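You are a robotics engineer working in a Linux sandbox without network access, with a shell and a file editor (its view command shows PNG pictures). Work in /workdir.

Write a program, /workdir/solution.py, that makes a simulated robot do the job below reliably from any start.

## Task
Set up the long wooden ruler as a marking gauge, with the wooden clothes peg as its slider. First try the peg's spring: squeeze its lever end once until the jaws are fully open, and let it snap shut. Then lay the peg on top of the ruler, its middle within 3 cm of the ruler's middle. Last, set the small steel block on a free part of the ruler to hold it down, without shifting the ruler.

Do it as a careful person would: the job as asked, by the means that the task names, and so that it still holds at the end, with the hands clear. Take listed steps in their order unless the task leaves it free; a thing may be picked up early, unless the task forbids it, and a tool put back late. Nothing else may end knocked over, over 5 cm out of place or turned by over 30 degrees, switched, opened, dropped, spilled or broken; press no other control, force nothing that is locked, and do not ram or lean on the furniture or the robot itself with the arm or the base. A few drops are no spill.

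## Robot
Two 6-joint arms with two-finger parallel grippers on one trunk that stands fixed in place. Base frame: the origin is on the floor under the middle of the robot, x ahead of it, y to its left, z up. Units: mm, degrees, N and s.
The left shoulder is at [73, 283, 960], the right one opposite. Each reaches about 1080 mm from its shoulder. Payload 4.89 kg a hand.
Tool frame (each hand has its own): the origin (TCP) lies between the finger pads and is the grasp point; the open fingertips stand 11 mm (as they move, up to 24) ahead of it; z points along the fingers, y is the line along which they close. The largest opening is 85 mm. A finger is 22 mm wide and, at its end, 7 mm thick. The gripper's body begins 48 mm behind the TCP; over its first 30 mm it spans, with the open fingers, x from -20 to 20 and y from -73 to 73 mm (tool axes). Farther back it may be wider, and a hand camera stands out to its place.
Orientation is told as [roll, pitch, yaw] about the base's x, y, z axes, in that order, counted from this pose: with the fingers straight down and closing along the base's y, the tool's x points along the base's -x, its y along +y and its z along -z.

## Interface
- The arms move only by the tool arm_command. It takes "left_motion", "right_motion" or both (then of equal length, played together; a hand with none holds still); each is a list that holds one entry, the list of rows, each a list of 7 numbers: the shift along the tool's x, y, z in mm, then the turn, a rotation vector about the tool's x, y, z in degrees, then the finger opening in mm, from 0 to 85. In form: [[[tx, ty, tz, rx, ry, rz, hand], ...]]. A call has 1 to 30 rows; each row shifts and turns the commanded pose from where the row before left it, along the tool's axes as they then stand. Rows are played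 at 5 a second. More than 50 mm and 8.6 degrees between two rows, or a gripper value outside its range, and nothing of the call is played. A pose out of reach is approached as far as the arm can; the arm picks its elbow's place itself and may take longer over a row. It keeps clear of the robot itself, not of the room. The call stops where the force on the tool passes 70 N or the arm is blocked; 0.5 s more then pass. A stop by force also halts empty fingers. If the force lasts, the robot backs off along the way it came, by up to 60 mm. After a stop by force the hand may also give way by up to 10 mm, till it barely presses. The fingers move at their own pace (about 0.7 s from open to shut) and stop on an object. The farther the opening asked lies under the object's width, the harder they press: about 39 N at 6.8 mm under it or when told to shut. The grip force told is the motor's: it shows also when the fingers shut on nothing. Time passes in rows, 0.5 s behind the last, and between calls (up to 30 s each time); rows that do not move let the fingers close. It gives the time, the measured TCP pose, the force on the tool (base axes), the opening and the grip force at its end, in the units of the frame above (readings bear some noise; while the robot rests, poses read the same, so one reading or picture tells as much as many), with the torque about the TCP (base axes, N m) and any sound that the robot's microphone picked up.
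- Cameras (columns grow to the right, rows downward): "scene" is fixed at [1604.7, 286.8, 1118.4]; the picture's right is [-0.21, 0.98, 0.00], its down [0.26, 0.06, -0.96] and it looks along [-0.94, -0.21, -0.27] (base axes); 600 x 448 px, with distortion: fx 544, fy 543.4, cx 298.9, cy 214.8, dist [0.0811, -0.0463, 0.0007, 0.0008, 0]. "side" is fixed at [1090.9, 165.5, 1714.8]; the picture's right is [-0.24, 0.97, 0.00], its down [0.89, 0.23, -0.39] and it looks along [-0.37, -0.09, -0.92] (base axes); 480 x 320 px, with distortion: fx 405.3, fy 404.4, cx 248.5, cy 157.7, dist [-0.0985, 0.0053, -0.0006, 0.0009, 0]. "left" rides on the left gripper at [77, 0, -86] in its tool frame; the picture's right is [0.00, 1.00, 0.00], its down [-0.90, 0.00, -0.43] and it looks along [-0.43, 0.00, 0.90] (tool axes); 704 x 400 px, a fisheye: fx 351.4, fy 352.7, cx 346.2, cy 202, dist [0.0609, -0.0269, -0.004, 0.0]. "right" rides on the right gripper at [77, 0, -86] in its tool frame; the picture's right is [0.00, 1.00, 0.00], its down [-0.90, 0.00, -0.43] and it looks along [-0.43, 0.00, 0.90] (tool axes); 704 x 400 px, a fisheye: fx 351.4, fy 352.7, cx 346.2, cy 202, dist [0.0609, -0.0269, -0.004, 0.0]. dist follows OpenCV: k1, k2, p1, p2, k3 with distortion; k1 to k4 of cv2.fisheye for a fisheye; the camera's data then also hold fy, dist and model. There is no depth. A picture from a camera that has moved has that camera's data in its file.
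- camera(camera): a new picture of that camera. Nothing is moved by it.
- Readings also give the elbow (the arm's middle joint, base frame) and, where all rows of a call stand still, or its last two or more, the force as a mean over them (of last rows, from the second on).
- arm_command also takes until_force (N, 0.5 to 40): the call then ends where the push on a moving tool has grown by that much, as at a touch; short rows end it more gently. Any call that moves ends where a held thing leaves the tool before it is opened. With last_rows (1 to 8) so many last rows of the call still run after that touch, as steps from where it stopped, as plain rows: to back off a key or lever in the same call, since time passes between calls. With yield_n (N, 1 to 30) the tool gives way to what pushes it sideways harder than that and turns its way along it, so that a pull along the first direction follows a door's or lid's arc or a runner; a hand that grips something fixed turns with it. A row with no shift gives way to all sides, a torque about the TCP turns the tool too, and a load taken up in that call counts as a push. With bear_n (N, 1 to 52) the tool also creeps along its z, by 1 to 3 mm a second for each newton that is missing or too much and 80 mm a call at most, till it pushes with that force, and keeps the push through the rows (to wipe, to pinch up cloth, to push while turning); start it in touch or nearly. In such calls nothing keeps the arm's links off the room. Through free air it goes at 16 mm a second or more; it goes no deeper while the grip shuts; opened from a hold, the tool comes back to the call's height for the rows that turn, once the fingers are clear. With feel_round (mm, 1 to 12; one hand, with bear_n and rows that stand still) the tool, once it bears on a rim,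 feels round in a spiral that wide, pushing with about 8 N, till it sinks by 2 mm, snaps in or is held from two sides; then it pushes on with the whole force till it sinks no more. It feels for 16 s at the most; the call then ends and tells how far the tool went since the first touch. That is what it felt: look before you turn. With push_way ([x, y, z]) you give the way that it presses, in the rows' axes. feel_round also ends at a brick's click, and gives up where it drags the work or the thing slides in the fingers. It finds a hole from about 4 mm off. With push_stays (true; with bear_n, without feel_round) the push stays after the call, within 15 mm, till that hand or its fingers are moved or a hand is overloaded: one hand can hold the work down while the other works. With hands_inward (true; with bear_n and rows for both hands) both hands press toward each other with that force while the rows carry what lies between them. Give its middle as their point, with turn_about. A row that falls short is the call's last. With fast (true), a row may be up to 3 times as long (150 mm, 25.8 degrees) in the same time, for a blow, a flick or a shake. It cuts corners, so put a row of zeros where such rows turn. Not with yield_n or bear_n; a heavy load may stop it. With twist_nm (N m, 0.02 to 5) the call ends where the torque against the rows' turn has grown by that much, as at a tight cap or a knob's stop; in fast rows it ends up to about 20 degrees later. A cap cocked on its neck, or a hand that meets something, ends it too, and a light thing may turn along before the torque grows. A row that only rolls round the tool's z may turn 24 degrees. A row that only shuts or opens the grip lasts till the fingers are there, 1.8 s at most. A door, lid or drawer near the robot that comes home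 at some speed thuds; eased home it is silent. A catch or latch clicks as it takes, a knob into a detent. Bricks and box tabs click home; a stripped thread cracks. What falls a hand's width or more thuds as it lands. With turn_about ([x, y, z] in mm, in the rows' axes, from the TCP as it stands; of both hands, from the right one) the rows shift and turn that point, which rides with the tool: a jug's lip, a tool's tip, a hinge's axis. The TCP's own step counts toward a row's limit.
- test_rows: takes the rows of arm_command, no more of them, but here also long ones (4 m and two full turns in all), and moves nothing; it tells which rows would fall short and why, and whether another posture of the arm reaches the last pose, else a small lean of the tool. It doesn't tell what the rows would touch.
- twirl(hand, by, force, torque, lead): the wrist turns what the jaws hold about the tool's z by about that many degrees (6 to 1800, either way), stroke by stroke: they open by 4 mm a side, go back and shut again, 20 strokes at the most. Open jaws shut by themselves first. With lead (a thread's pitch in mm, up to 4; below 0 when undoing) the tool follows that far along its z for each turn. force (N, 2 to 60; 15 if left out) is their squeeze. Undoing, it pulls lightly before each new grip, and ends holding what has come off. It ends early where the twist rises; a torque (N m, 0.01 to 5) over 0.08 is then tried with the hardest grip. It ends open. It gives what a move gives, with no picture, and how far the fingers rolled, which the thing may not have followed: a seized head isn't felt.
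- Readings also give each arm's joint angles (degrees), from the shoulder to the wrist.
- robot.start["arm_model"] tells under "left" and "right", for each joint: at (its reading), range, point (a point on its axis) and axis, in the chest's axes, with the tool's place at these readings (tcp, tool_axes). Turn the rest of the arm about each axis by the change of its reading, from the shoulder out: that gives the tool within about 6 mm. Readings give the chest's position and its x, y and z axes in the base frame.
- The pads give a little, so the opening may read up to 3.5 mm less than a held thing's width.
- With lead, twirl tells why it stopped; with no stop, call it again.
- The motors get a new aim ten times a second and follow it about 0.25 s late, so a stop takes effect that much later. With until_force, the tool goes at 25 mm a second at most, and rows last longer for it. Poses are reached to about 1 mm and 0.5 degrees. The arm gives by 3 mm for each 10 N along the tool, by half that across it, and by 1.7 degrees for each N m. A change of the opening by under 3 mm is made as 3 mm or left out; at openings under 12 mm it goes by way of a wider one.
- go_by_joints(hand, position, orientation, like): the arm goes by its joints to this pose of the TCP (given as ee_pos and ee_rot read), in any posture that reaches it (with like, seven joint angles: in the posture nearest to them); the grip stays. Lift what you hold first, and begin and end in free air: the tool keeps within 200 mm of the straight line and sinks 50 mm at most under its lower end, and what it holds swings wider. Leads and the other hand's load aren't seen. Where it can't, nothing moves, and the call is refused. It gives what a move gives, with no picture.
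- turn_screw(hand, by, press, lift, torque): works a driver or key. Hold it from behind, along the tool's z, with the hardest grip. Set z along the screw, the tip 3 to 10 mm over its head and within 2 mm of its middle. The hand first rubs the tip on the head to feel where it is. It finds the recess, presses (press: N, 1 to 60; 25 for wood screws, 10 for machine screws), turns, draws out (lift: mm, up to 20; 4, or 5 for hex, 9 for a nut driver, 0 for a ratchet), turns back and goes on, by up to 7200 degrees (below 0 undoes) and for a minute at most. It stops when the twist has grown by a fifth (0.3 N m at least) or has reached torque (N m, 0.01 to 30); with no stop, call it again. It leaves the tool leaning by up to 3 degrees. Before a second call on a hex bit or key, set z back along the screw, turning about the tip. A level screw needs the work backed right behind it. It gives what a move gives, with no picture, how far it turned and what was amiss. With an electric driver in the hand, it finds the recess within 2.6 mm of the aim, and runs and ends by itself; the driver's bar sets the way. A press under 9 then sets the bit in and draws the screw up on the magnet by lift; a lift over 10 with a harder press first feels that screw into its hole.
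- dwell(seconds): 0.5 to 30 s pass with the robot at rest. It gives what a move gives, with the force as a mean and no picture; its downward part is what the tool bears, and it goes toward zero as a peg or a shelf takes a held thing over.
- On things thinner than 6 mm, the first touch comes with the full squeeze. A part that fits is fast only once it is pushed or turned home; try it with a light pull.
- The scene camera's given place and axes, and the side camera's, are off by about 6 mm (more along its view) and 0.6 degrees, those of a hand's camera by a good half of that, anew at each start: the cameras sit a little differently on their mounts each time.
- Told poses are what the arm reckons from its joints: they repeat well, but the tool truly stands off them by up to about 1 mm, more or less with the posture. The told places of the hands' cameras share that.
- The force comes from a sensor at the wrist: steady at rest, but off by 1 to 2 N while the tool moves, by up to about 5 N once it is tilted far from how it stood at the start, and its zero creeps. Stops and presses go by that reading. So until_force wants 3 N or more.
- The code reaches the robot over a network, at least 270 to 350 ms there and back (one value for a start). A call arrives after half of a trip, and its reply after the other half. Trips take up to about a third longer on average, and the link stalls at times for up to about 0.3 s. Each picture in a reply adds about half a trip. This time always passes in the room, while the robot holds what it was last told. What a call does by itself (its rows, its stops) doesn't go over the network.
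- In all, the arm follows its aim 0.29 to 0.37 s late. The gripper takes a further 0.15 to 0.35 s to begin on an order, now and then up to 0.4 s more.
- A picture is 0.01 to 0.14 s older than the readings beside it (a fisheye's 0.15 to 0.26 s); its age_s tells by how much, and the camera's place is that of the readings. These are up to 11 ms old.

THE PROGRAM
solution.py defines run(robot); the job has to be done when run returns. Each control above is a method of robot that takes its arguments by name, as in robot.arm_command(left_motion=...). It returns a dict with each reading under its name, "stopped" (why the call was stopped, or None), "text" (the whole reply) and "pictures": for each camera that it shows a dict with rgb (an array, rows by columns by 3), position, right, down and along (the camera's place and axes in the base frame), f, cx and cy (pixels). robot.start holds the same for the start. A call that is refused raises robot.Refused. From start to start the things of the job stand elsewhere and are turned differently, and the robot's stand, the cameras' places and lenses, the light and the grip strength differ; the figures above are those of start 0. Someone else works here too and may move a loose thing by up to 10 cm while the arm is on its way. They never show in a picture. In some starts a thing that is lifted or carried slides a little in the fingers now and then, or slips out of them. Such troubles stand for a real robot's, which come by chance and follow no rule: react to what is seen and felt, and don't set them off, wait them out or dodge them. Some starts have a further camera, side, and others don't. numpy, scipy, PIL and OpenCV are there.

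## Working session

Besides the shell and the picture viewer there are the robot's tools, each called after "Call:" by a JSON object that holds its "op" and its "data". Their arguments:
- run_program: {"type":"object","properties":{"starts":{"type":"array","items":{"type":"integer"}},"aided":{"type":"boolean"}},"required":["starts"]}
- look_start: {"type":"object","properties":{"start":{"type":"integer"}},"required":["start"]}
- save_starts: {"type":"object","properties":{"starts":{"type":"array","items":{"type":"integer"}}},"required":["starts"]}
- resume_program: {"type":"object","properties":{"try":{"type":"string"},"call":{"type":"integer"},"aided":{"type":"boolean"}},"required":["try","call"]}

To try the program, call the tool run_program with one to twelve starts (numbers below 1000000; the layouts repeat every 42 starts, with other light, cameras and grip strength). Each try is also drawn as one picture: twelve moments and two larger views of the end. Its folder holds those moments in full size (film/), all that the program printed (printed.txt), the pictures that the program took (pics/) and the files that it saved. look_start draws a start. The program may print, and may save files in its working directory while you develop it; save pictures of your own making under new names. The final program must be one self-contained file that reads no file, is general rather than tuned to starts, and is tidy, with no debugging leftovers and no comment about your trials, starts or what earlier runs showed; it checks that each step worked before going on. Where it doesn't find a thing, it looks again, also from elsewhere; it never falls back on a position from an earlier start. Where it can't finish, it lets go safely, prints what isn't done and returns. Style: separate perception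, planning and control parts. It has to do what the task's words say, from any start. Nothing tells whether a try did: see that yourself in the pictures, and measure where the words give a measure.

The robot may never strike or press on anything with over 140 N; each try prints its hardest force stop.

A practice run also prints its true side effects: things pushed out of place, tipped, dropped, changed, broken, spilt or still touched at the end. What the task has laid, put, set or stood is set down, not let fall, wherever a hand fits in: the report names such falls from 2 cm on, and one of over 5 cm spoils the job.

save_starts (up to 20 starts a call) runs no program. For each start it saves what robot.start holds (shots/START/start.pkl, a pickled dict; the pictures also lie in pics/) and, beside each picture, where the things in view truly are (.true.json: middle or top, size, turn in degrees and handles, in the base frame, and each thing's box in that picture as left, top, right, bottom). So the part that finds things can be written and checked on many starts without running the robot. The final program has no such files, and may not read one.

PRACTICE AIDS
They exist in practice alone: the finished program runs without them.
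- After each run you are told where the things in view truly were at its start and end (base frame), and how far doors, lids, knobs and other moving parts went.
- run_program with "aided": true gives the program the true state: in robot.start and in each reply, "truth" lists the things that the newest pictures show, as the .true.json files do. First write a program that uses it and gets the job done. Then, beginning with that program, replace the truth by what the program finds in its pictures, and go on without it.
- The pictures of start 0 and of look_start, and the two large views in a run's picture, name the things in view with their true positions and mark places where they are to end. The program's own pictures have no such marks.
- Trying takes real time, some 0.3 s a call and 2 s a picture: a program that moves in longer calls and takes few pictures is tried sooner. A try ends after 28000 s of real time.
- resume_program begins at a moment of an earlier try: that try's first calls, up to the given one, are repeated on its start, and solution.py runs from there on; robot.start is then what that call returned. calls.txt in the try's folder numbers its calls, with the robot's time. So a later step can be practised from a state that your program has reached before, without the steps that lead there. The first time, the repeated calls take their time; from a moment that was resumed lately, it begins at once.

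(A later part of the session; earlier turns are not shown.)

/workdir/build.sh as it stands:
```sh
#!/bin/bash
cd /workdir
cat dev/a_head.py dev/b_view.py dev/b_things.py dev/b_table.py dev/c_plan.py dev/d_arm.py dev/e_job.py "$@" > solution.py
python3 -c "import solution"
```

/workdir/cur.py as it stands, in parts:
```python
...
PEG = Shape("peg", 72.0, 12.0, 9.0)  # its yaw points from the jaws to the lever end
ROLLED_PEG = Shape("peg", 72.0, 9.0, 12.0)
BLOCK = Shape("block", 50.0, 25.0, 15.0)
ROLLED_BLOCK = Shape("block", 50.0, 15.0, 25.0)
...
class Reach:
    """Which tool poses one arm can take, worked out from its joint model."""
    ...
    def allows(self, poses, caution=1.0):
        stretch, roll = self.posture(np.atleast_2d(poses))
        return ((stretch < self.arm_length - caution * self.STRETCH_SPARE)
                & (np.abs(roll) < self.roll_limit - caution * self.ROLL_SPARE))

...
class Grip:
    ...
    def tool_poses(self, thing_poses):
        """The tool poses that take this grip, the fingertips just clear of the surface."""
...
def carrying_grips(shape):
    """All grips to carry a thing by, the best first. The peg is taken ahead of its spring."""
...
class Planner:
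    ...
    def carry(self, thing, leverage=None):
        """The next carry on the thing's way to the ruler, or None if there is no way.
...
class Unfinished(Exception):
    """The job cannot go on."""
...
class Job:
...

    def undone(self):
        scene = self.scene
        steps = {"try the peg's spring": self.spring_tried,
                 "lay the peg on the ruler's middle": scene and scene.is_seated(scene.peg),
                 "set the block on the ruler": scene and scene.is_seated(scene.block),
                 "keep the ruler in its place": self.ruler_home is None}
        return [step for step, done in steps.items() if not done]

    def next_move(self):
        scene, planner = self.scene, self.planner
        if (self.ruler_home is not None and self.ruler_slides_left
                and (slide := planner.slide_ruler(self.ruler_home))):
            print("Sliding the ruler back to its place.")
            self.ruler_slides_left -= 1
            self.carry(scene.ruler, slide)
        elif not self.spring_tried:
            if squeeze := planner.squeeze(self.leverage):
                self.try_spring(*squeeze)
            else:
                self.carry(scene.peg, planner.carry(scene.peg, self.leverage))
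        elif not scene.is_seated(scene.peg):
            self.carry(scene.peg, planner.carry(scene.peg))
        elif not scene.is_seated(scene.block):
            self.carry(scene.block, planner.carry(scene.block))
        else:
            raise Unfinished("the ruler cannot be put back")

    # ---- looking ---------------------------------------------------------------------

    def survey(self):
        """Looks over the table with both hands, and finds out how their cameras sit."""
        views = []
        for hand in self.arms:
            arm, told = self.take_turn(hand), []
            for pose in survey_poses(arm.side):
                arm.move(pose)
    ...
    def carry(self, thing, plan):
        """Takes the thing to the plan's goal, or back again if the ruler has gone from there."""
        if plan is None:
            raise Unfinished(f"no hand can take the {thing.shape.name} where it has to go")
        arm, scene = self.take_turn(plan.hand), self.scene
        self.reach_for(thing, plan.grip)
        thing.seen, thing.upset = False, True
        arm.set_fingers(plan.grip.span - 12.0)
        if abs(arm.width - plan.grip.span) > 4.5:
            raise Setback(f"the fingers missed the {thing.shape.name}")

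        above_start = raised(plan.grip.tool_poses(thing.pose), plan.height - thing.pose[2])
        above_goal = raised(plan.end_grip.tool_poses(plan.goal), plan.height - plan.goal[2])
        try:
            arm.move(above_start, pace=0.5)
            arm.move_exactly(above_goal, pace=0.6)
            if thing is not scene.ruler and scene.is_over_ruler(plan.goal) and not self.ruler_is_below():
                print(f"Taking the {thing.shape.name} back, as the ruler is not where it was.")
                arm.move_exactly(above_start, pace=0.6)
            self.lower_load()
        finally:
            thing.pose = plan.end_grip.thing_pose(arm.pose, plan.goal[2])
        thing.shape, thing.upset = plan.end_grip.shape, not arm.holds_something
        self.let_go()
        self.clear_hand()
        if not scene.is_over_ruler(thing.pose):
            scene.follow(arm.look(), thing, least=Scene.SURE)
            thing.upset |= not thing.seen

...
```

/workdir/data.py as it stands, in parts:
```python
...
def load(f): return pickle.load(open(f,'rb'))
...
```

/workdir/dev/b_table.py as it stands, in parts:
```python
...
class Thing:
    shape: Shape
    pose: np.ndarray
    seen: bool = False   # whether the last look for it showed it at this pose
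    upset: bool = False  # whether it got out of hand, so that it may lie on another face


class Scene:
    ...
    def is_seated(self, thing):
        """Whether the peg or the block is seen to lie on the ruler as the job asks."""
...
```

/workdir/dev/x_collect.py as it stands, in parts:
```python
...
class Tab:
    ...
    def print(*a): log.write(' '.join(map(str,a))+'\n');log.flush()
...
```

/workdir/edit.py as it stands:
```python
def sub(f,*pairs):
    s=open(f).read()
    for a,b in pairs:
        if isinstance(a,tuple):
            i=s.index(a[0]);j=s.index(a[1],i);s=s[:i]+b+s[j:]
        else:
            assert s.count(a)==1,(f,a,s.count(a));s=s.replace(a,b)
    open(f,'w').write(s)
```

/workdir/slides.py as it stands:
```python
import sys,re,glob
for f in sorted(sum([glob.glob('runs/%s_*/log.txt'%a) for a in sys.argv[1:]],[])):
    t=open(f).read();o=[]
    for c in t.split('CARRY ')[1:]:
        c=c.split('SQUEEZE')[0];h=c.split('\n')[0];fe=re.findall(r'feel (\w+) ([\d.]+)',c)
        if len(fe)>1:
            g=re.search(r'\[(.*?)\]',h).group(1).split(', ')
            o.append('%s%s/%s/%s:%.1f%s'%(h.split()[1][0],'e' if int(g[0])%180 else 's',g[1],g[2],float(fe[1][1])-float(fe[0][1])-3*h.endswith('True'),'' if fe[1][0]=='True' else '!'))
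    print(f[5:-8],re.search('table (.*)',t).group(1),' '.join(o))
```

Call:
{"op": "run_program", "data": {"starts": [98,99,100,101,102,103,104,105,106,107,108,111]}}

```text
start 98: the program ran to its end; ended at 272 s after 88 calls; force stops 0; side effects: none; picture: runs/014_start98/film.png
truly, at the start (base frame, mm): clothes peg lever middle [693.0, -54.0, 764.0], turned to -0.0 degrees (shut 0.0, open 14.0); clothes peg middle [687.0, -50.0, 764.0], turned -90.0 degrees; ruler middle [869.0, 35.0, 761.0], turned 66.0 degrees; steel block middle [903.0, -163.0, 767.0], turned -30.0 degrees
truly, at the end (base frame, mm): clothes peg lever middle [868.0, 30.0, 767.0], turned to -0.0 degrees (shut 0.0, open 14.0); clothes peg middle [864.0, 36.0, 767.0], turned -114.0 degrees; ruler middle [869.0, 35.0, 761.0], turned 66.0 degrees; steel block middle [832.0, -48.0, 770.0], turned -24.0 degrees
truly, parts that move: clothes peg lever turns from 0 (shut) to 14 (open) degrees: -0 at the start, -0 to 14.1 on the way, -0 at the end; water mister trigger turns from 0 (shut) to 20 (open) degrees: -0 at the start, -0 to -0 on the way, -0 at the end; dial turns from 0 (shut) to 355 (open) degrees: 0 at the start, 0 to 0 on the way, 0 at the end
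Looking again, as the load slipped out.
Looking again, as the block is not where it was.
The marking gauge is set up.

start 99: the program ran to its end; ended at 229 s after 75 calls; force stops 0; side effects: none; picture: runs/014_start99/film.png
truly, at the start (base frame, mm): clothes peg lever middle [944.0, -305.0, 764.0], turned to -0.0 degrees (shut 0.0, open 14.0); clothes peg middle [938.0, -301.0, 764.0], turned -90.0 degrees; ruler middle [814.0, 184.0, 761.0], turned -77.0 degrees; steel block middle [883.0, -99.0, 767.0], turned -75.0 degrees
truly, at the end (base frame, mm): clothes peg lever middle [821.0, 180.0, 767.0], turned to -0.0 degrees (shut 0.0, open 14.0); clothes peg middle [814.0, 182.0, 767.0], turned -77.0 degrees; ruler middle [814.0, 184.0, 761.0], turned -77.0 degrees; steel block middle [836.0, 94.0, 770.0], turned 13.0 degrees
truly, parts that move: clothes peg lever turns from 0 (shut) to 14 (open) degrees: -0 at the start, -0 to 14 on the way, -0 at the end; water mister trigger turns from 0 (shut) to 20 (open) degrees: -0 at the start, -0 to -0 on the way, -0 at the end; dial turns from 0 (shut) to 355 (open) degrees: 0 at the start, 0 to 0 on the way, 0 at the end
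The marking gauge is set up.

start 100: the program ran to its end; ended at 251 s after 90 calls; force stops 0; side effects: none; picture: runs/014_start100/film.png
truly, at the start (base frame, mm): clothes peg lever middle [958.0, -217.0, 764.0], turned to -0.0 degrees (shut 0.0, open 14.0); clothes peg middle [952.0, -213.0, 764.0], turned -90.0 degrees; ruler middle [839.0, -57.0, 761.0], turned -173.0 degrees; steel block middle [833.0, -136.0, 767.0], turned -146.0 degrees
truly, at the end (base frame, mm): clothes peg lever middle [836.0, -60.0, 767.0], turned to -0.0 degrees (shut 0.0, open 14.0); clothes peg middle [839.0, -53.0, 767.0], turned -173.0 degrees; ruler middle [839.0, -57.0, 761.0], turned -173.0 degrees; steel block middle [929.0, -46.0, 770.0], turned -83.0 degrees
truly, parts that move: clothes peg lever turns from 0 (shut) to 14 (open) degrees: -0 at the start, -0 to 14.1 on the way, -0 at the end; water mister trigger turns from 0 (shut) to 20 (open) degrees: -0 at the start, -0 to -0 on the way, -0 at the end; dial turns from 0 (shut) to 355 (open) degrees: 0 at the start, 0 to 0 on the way, 0 at the end
The marking gauge is set up.

start 101: the program ran to its end; ended at 340 s after 118 calls; force stops 0; side effects: none; picture: runs/014_start101/film.png
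truly, at the start (base frame, mm): clothes peg lever middle [941.0, -277.0, 764.0], turned to -0.0 degrees (shut 0.0, open 14.0); clothes peg middle [935.0, -273.0, 764.0], turned -90.0 degrees; ruler middle [824.0, 332.0, 761.0], turned 122.0 degrees; steel block middle [1022.0, -90.0, 767.0], turned 21.0 degrees; tissue scrap middle [1005.0, 59.0, 780.0], its own corners [[978.0, 46.0, 793.0], [1030.0, 63.0, 801.0], [1029.0, 77.0, 768.0], [979.0, 61.0, 761.0]], 41% lying open; wheel middle [1006.0, 103.0, 761.0], turned -70.0 degrees; rudder middle [1005.0, 248.0, 761.0], turned -88.0 degrees; wheel on a stick middle [1007.0, 58.0, 776.0], turned 17.0 degrees; tissue square middle [1011.0, 239.0, 761.0], its own corners [[974.0, 282.0, 760.0], [975.0, 197.0, 760.0], [1049.0, 200.0, 760.0], [1046.0, 277.0, 760.0]], 100% lying open; tissue scrap middle [1014.0, 96.0, 762.0], its own corners [[1003.0, 132.0, 762.0], [974.0, 99.0, 761.0], [1031.0, 62.0, 760.0], [1050.0, 92.0, 761.0]], 100% lying open
truly, at the end (base frame, mm): clothes peg lever middle [828.0, 331.0, 767.0], turned to -0.0 degrees (shut 0.0, open 14.0); clothes peg middle [821.0, 331.0, 767.0], turned -58.0 degrees; ruler middle [824.0, 332.0, 761.0], turned 122.0 degrees; steel block middle [870.0, 258.0, 770.0], turned 32.0 degrees
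truly, parts that move: clothes peg lever turns from 0 (shut) to 14 (open) degrees: -0 at the start, -0 to 14.1 on the way, -0 at the end; dial turns from 0 (shut) to 355 (open) degrees: 0 at the start, 0 to 0 on the way, 0 at the end; water mister trigger turns from 0 (shut) to 20 (open) degrees: -0 at the start, -0 to -0 on the way, -0 at the end
The marking gauge is set up.

start 102: the program ran to its end; ended at 348 s after 116 calls; force stops 0; side effects: none; picture: runs/014_start102/film.png
truly, at the start (base frame, mm): clothes peg lever middle [894.0, -345.0, 764.0], turned to -0.0 degrees (shut 0.0, open 14.0); clothes peg middle [888.0, -341.0, 764.0], turned -90.0 degrees; ruler middle [919.0, 274.0, 761.0], turned 108.0 degrees; steel block middle [1059.0, -136.0, 767.0], turned -24.0 degrees
truly, at the end (base frame, mm): clothes peg lever middle [924.0, 274.0, 767.0], turned to -0.0 degrees (shut 0.0, open 14.0); clothes peg middle [917.0, 275.0, 767.0], turned -72.0 degrees; ruler middle [919.0, 274.0, 761.0], turned 108.0 degrees; steel block middle [946.0, 193.0, 770.0], turned 18.0 degrees
truly, parts that move: clothes peg lever turns from 0 (shut) to 14 (open) degrees: -0 at the start, -0 to 14 on the way, -0 at the end; water mister trigger turns from 0 (shut) to 20 (open) degrees: -0 at the start, -0 to -0 on the way, -0 at the end; dial turns from 0 (shut) to 355 (open) degrees: 0 at the start, 0 to 0 on the way, 0 at the end
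Looking again, as the load slipped out.
The marking gauge is set up.

start 103: the program ran to its end; ended at 290 s after 99 calls; force stops 0; side effects: none; picture: runs/014_start103/film.png
truly, at the start (base frame, mm): clothes peg lever middle [786.0, -302.0, 764.0], turned to -0.0 degrees (shut 0.0, open 14.0); clothes peg middle [780.0, -298.0, 764.0], turned -90.0 degrees; ruler middle [782.0, 71.0, 761.0], turned 101.0 degrees; steel block middle [885.0, -196.0, 767.0], turned -142.0 degrees
truly, at the end (base frame, mm): clothes peg lever middle [787.0, 68.0, 767.0], turned to -0.0 degrees (shut 0.0, open 14.0); clothes peg middle [780.0, 70.0, 767.0], turned -79.0 degrees; ruler middle [782.0, 71.0, 761.0], turned 101.0 degrees; steel block middle [800.0, -18.0, 770.0], turned -168.0 degrees
truly, parts that move: clothes peg lever turns from 0 (shut) to 14 (open) degrees: -0 at the start, -0 to 14.1 on the way, -0 at the end; water mister trigger turns from 0 (shut) to 20 (open) degrees: -0 at the start, -0 to -0 on the way, -0 at the end
Looking again, as the load slipped out.
The marking gauge is set up.

start 104: the program ran to its end; ended at 337 s after 116 calls; force stops 0; side effects: none; picture: runs/014_start104/film.png
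truly, at the start (base frame, mm): clothes peg lever middle [967.0, -196.0, 764.0], turned to -0.0 degrees (shut 0.0, open 14.0); clothes peg middle [961.0, -192.0, 764.0], turned -90.0 degrees; ruler middle [820.0, 98.0, 761.0], turned 8.0 degrees; steel block middle [1010.0, -75.0, 767.0], turned 23.0 degrees
truly, at the end (base frame, mm): clothes peg lever middle [824.0, 102.0, 767.0], turned to -0.0 degrees (shut 0.0, open 14.0); clothes peg middle [821.0, 95.0, 767.0], turned 8.0 degrees; ruler middle [821.0, 98.0, 761.0], turned 8.0 degrees; steel block middle [909.0, 111.0, 770.0], turned 98.0 degrees
truly, parts that move: clothes peg lever turns from 0 (shut) to 14 (open) degrees: -0 at the start, -0 to 14 on the way, -0 at the end; water mister trigger turns from 0 (shut) to 20 (open) degrees: -0 at the start, -0 to -0 on the way, -0 at the end; dial turns from 0 (shut) to 355 (open) degrees: 0 at the start, 0 to 0 on the way, 0 at the end
Looking again, as the peg is not where it was.
The marking gauge is set up.

start 105: the program ran to its end; ended at 259 s after 93 calls; force stops 0; side effects: none; picture: runs/014_start105/film.png
truly, at the start (base frame, mm): clothes peg lever middle [1019.0, -225.0, 764.0], turned to -0.0 degrees (shut 0.0, open 14.0); clothes peg middle [1013.0, -221.0, 764.0], turned -90.0 degrees; ruler middle [841.0, 369.0, 761.0], turned 45.0 degrees; steel block middle [1022.0, -87.0, 767.0], turned -49.0 degrees
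truly, at the end (base frame, mm): clothes peg lever middle [841.0, 364.0, 767.0], turned to -0.0 degrees (shut 0.0, open 14.0); clothes peg middle [839.0, 371.0, 767.0], turned -135.0 degrees; ruler middle [841.0, 369.0, 761.0], turned 45.0 degrees; steel block middle [778.0, 305.0, 770.0], turned -45.0 degrees
truly, parts that move: clothes peg lever turns from 0 (shut) to 14 (open) degrees: -0 at the start, -0 to 14 on the way, -0 at the end; water mister trigger turns from 0 (shut) to 20 (open) degrees: -0 at the start, -0 to -0 on the way, -0 at the end; dial turns from 0 (shut) to 355 (open) degrees: 0 at the start, 0 to 0 on the way, 0 at the end
The marking gauge is set up.

start 106: the program ran to its end; ended at 254 s after 90 calls; force stops 0; side effects: none; picture: runs/014_start106/film.png
truly, at the start (base frame, mm): clothes peg lever middle [895.0, 14.0, 764.0], turned to -0.0 degrees (shut 0.0, open 14.0); clothes peg middle [889.0, 18.0, 764.0], turned -90.0 degrees; ruler middle [871.0, 370.0, 761.0], turned -103.0 degrees; steel block middle [852.0, -115.0, 767.0], turned -173.0 degrees; rudder middle [1005.0, 297.0, 761.0], turned -88.0 degrees; paste glass middle [1007.0, 399.0, 788.0], turned -90.0 degrees; tissue square middle [1011.0, 289.0, 761.0], its own corners [[974.0, 332.0, 760.0], [975.0, 247.0, 760.0], [1049.0, 250.0, 760.0], [1046.0, 327.0, 760.0]], 100% lying open
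truly, at the end (base frame, mm): clothes peg lever middle [873.0, 365.0, 767.0], turned to -0.0 degrees (shut 0.0, open 14.0); clothes peg middle [868.0, 370.0, 767.0], turned -103.0 degrees; ruler middle [871.0, 370.0, 761.0], turned -103.0 degrees; steel block middle [850.0, 283.0, 770.0], turned 167.0 degrees
truly, parts that move: clothes peg lever turns from 0 (shut) to 14 (open) degrees: -0 at the start, -0 to 14.1 on the way, -0 at the end; water mister trigger turns from 0 (shut) to 20 (open) degrees: -0 at the start, -0 to -0 on the way, -0 at the end; dial turns from 0 (shut) to 355 (open) degrees: 0 at the start, 0 to 0 on the way, 0 at the end
Looking again, as the load slipped out.
The marking gauge is set up.

start 107: the program ran to its end; ended at 265 s after 86 calls; force stops 0; side effects: none; picture: runs/014_start107/film.png
truly, at the start (base frame, mm): clothes peg lever middle [812.0, -293.0, 764.0], turned to -0.0 degrees (shut 0.0, open 14.0); clothes peg middle [806.0, -289.0, 764.0], turned -90.0 degrees; ruler middle [710.0, 165.0, 761.0], turned -68.0 degrees; steel block middle [940.0, -130.0, 767.0], turned 173.0 degrees
truly, at the end (base frame, mm): clothes peg lever middle [713.0, 164.0, 767.0], turned to -0.0 degrees (shut 0.0, open 14.0); clothes peg middle [706.0, 165.0, 767.0], turned -68.0 degrees; ruler middle [710.0, 165.0, 761.0], turned -68.0 degrees; steel block middle [743.0, 84.0, 770.0], turned -158.0 degrees
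truly, parts that move: clothes peg lever turns from 0 (shut) to 14 (open) degrees: -0 at the start, -0 to 14 on the way, -0 at the end; dial turns from 0 (shut) to 355 (open) degrees: 0 at the start, 0 to 0 on the way, 0 at the end; water mister trigger turns from 0 (shut) to 20 (open) degrees: -0 at the start, -0 to -0 on the way, -0 at the end
Looking again, as the peg is not where it was.
The marking gauge is set up.

start 108: the program ran to its end; ended at 283 s after 96 calls; force stops 0; side effects: none; picture: runs/014_start108/film.png
truly, at the start (base frame, mm): clothes peg lever middle [705.0, -301.0, 764.0], turned to -0.0 degrees (shut 0.0, open 14.0); clothes peg middle [699.0, -297.0, 764.0], turned -90.0 degrees; ruler middle [696.0, 225.0, 761.0], turned 85.0 degrees; steel block middle [712.0, 28.0, 767.0], turned 59.0 degrees; wing tissue middle [1020.0, -475.0, 760.0], its own corners [[988.0, -385.0, 760.0], [978.0, -560.0, 760.0], [1052.0, -564.0, 760.0], [1062.0, -389.0, 760.0]], 100% lying open; wing frame middle [1030.0, -269.0, 762.0], turned -86.0 degrees
truly, at the end (base frame, mm): clothes peg lever middle [699.0, 223.0, 767.0], turned to -0.0 degrees (shut 0.0, open 14.0); clothes peg middle [693.0, 228.0, 767.0], turned -95.0 degrees; ruler middle [696.0, 225.0, 761.0], turned 85.0 degrees; steel block middle [704.0, 317.0, 770.0], turned -6.0 degrees
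truly, parts that move: clothes peg lever turns from 0 (shut) to 14 (open) degrees: -0 at the start, -0 to 14.1 on the way, -0 at the end; water mister trigger turns from 0 (shut) to 20 (open) degrees: -0 at the start, -0 to -0 on the way, -0 at the end
Looking again, as the load slipped out.
The marking gauge is set up.

start 111: the program ran to its end; ended at 247 s after 81 calls; force stops 0; side effects: none; picture: runs/014_start111/film.png
truly, at the start (base frame, mm): clothes peg lever middle [887.0, -91.0, 764.0], turned to -0.0 degrees (shut 0.0, open 14.0); clothes peg middle [881.0, -87.0, 764.0], turned -90.0 degrees; ruler middle [785.0, 327.0, 761.0], turned 70.0 degrees; steel block middle [678.0, 65.0, 767.0], turned -125.0 degrees; paste glass middle [1007.0, 299.0, 788.0], turned -90.0 degrees; paste brush middle [1033.0, 420.0, 799.0], turned -101.0 degrees; rudder middle [1005.0, 197.0, 761.0], turned -88.0 degrees
truly, at the end (base frame, mm): clothes peg lever middle [789.0, 306.0, 767.0], turned to -0.0 degrees (shut 0.0, open 14.0); clothes peg middle [784.0, 311.0, 767.0], turned -107.0 degrees; ruler middle [785.0, 327.0, 761.0], turned 70.0 degrees; steel block middle [749.0, 230.0, 770.0], turned 160.0 degrees
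truly, parts that move: clothes peg lever turns from 0 (shut) to 14 (open) degrees: -0 at the start, -0 to 14.1 on the way, -0 at the end; water mister trigger turns from 0 (shut) to 20 (open) degrees: -0 at the start, -0 to -0 on the way, -0 at the end
Looking again, as the peg is not where it was.
Looking again, as the load slipped out.
The marking gauge is set up.
```

```bash
cd /workdir && export OMP_NUM_THREADS=1 && python3 slides.py 014 && python3 - <<'E'
from edit import sub
sub('dev/b_table.py',('''    seen: bool = False   # whether the last look for it showed it at this pose
    upset: bool = False  # whether it got out of hand, so that it may lie on another face
''','''    seen: bool = False     # the last look for it showed it at this pose
    upset: bool = False    # it has just got out of hand, and may lie on another face
    dropped: bool = False  # it came to this pose without being set down
'''))
sub('dev/e_job.py',
(('    def undone','    def next_move'),'''    def undone(self):
        scene = self.scene
        steps = {"try the peg's spring": self.spring_tried,
                 "lay the peg on the ruler's middle": scene and self.is_placed(scene.peg),
                 "set the block on the ruler": scene and self.is_placed(scene.block),
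                 "keep the ruler in its place": self.ruler_home is None}
        return [step for step, done in steps.items() if not done]

    def is_placed(self, thing):
        return self.scene.is_seated(thing) and not thing.dropped

'''),
(('        elif not scene.is_seated(scene.peg)','    # ---- looking'),'''        elif not self.is_placed(scene.peg):
            self.bring_to_ruler(scene.peg)
        elif not self.is_placed(scene.block):
            self.bring_to_ruler(scene.block)
        else:
            raise Unfinished("the ruler cannot be put back")

    def bring_to_ruler(self, thing):
        """What fell onto its seat is laid anew, unless no hand can take it there."""
        plan = self.planner.carry(thing)
        if plan is None and self.scene.is_seated(thing):
            thing.dropped = False
        else:
            self.carry(thing, plan)

'''),
("        thing.seen, thing.upset = False, True\n","        thing.seen, thing.upset, thing.dropped = False, True, True\n"),
("        thing.shape, thing.upset = plan.end_grip.shape, not arm.holds_something\n","        thing.shape = plan.end_grip.shape\n        thing.upset = thing.dropped = not arm.holds_something\n"))
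E
./build.sh && cp solution.py cur.py && cat > t18.py <<'E'
from cur import *
import pickle
s=pickle.load(open('shots/0/start.pkl','rb'))
R=Reach(s['arm_model']['right'],np.array(s['chest position']),np.array(s['chest axes']))
for sh in(PEG,BLOCK,ROLLED_PEG,ROLLED_BLOCK):
    o=[]
    for d in range(900,1101,20):
        P=np.array([[73+d,-283,760,y] for y in range(0,360,5)],float);ok=np.zeros(len(P),bool)
        for g in carrying_grips(sh): ok|=R.allows(g.tool_poses(P))
        o.append('%d:%.0f'%(d,100*ok.mean()))
    print(sh.name,sh.height,*o)
E
python3 t18.py; grep -h 'follow \(peg\|block\) False' -B2 runs/01[14]*/log.txt | grep follow | cut -c10-70 | head -30
```

```text
014_start100 760.0 712.0 ps/-3/0:1.5 ps/0/0:2.1 bs/-9/0:3.1
014_start101 762.0 664.0 ps/0/0:1.4 ps/0/0:2.0 be/27/0:3.4 bs/0/0:3.0
014_start102 761.0 712.0 ps/-12/0:1.6 be/39/-10:3.5 bs/0/0:5.2
014_start103 763.0 716.0 ps/0/0:2.1 bs/0/0:3.7
014_start104 761.0 712.0 ps/-15/0:1.9 ps/0/0:1.2 be/24/0:3.1 bs/0/0:3.2
014_start105 759.0 716.0 pe/-18/0:2.3 ps/0/0:1.3 bs/-30/0:2.9
014_start106 760.0 664.0 ps/-6/0:1.7 bs/0/0:3.4
014_start107 759.0 660.0 ps/0/0:1.7 bs/-6/0:2.8
014_start108 759.0 660.0 ps/0/0:1.9 bs/0/0:8.4
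014_start111 760.0 664.0 bs/0/0:2.5
014_start98 761.0 668.0 bs/-6/0:3.0
014_start99 761.0 712.0 pe/-15/0:1.5 be/-6/0:2.6
peg 9.0 900:100 920:100 940:100 960:100 980:100 1000:100 1020:75 1040:24 1060:0 1080:0 1100:0
block 15.0 900:100 920:100 940:100 960:100 980:100 1000:100 1020:100 1040:89 1060:0 1080:0 1100:0
peg 12.0 900:100 920:100 940:100 960:100 980:100 1000:100 1020:78 1040:22 1060:0 1080:0 1100:0
block 25.0 900:100 920:100 940:100 960:100 980:100 1000:100 1020:72 1040:17 1060:0 1080:0 1100:0
peg True [807.48, -199.03, 760.0, 89.96] 0.8
peg False [757.64, -227.4, 760.0, 94.82] 0.77
block True [853.42, -4.08, 760.04, 76.93] 0.85
block False [833.74, -84.36, 760.04, 77.03] 0.88
peg True [938.99, -364.41, 759.63, 90.33] 0.78
peg False [1019.07, -380.64, 759.63, 123.4] 0.67
block True [727.99, -85.26, 759.85, 169.73] 0.9
block False [727.99, -85.26, 759.85, 169.73] -1.06
ruler True [1026.74, 48.65, 759.21, 91.75] 0.65
peg True [1027.03, 48.78, 762.61, -268.25] 0.58
block False [1024.53, 137.09, 762.21, -449.02] 0.34
peg True [837.66, -89.91, 759.96, 89.96] 0.76
peg False [908.92, -41.62, 759.96, 80.44] 0.78
peg True [739.45, 11.78, 765.0, 90.12] 0.82
peg False [684.41, 42.73, 765.0, 78.03] 0.81
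ruler True [923.55, 66.2, 759.61, 92.68] 0.58
peg True [926.21, 69.44, 762.61, -267.05] 0.52
block False [920.72, 158.86, 762.61, 92.92] 0.22
ruler True [782.39, 70.5, 759.62, 101.07] 0.74
peg True [782.9, 70.97, 762.62, -259.31] 0.5
block False [849.59, -117.5, 759.62, 123.42] 0.77
peg True [859.25, -37.0, 761.0, 100.14] 0.79
peg False [778.96, -65.31, 760.19, 116.67] 0.8
peg True [809.66, -288.05, 760.07, 90.01] 0.79
peg False [823.13, -220.6, 760.07, 77.06] 0.69
peg True [882.52, -86.76, 759.92, 89.65] 0.78
peg False [828.04, -62.63, 759.92, 74.77] 0.69
ruler True [785.51, 328.29, 759.06, 69.79] 0.77
peg False [787.19, 311.43, 762.92, -287.26] 0.7
block True [904.01, -163.44, 758.97, 59.69] 0.79
```

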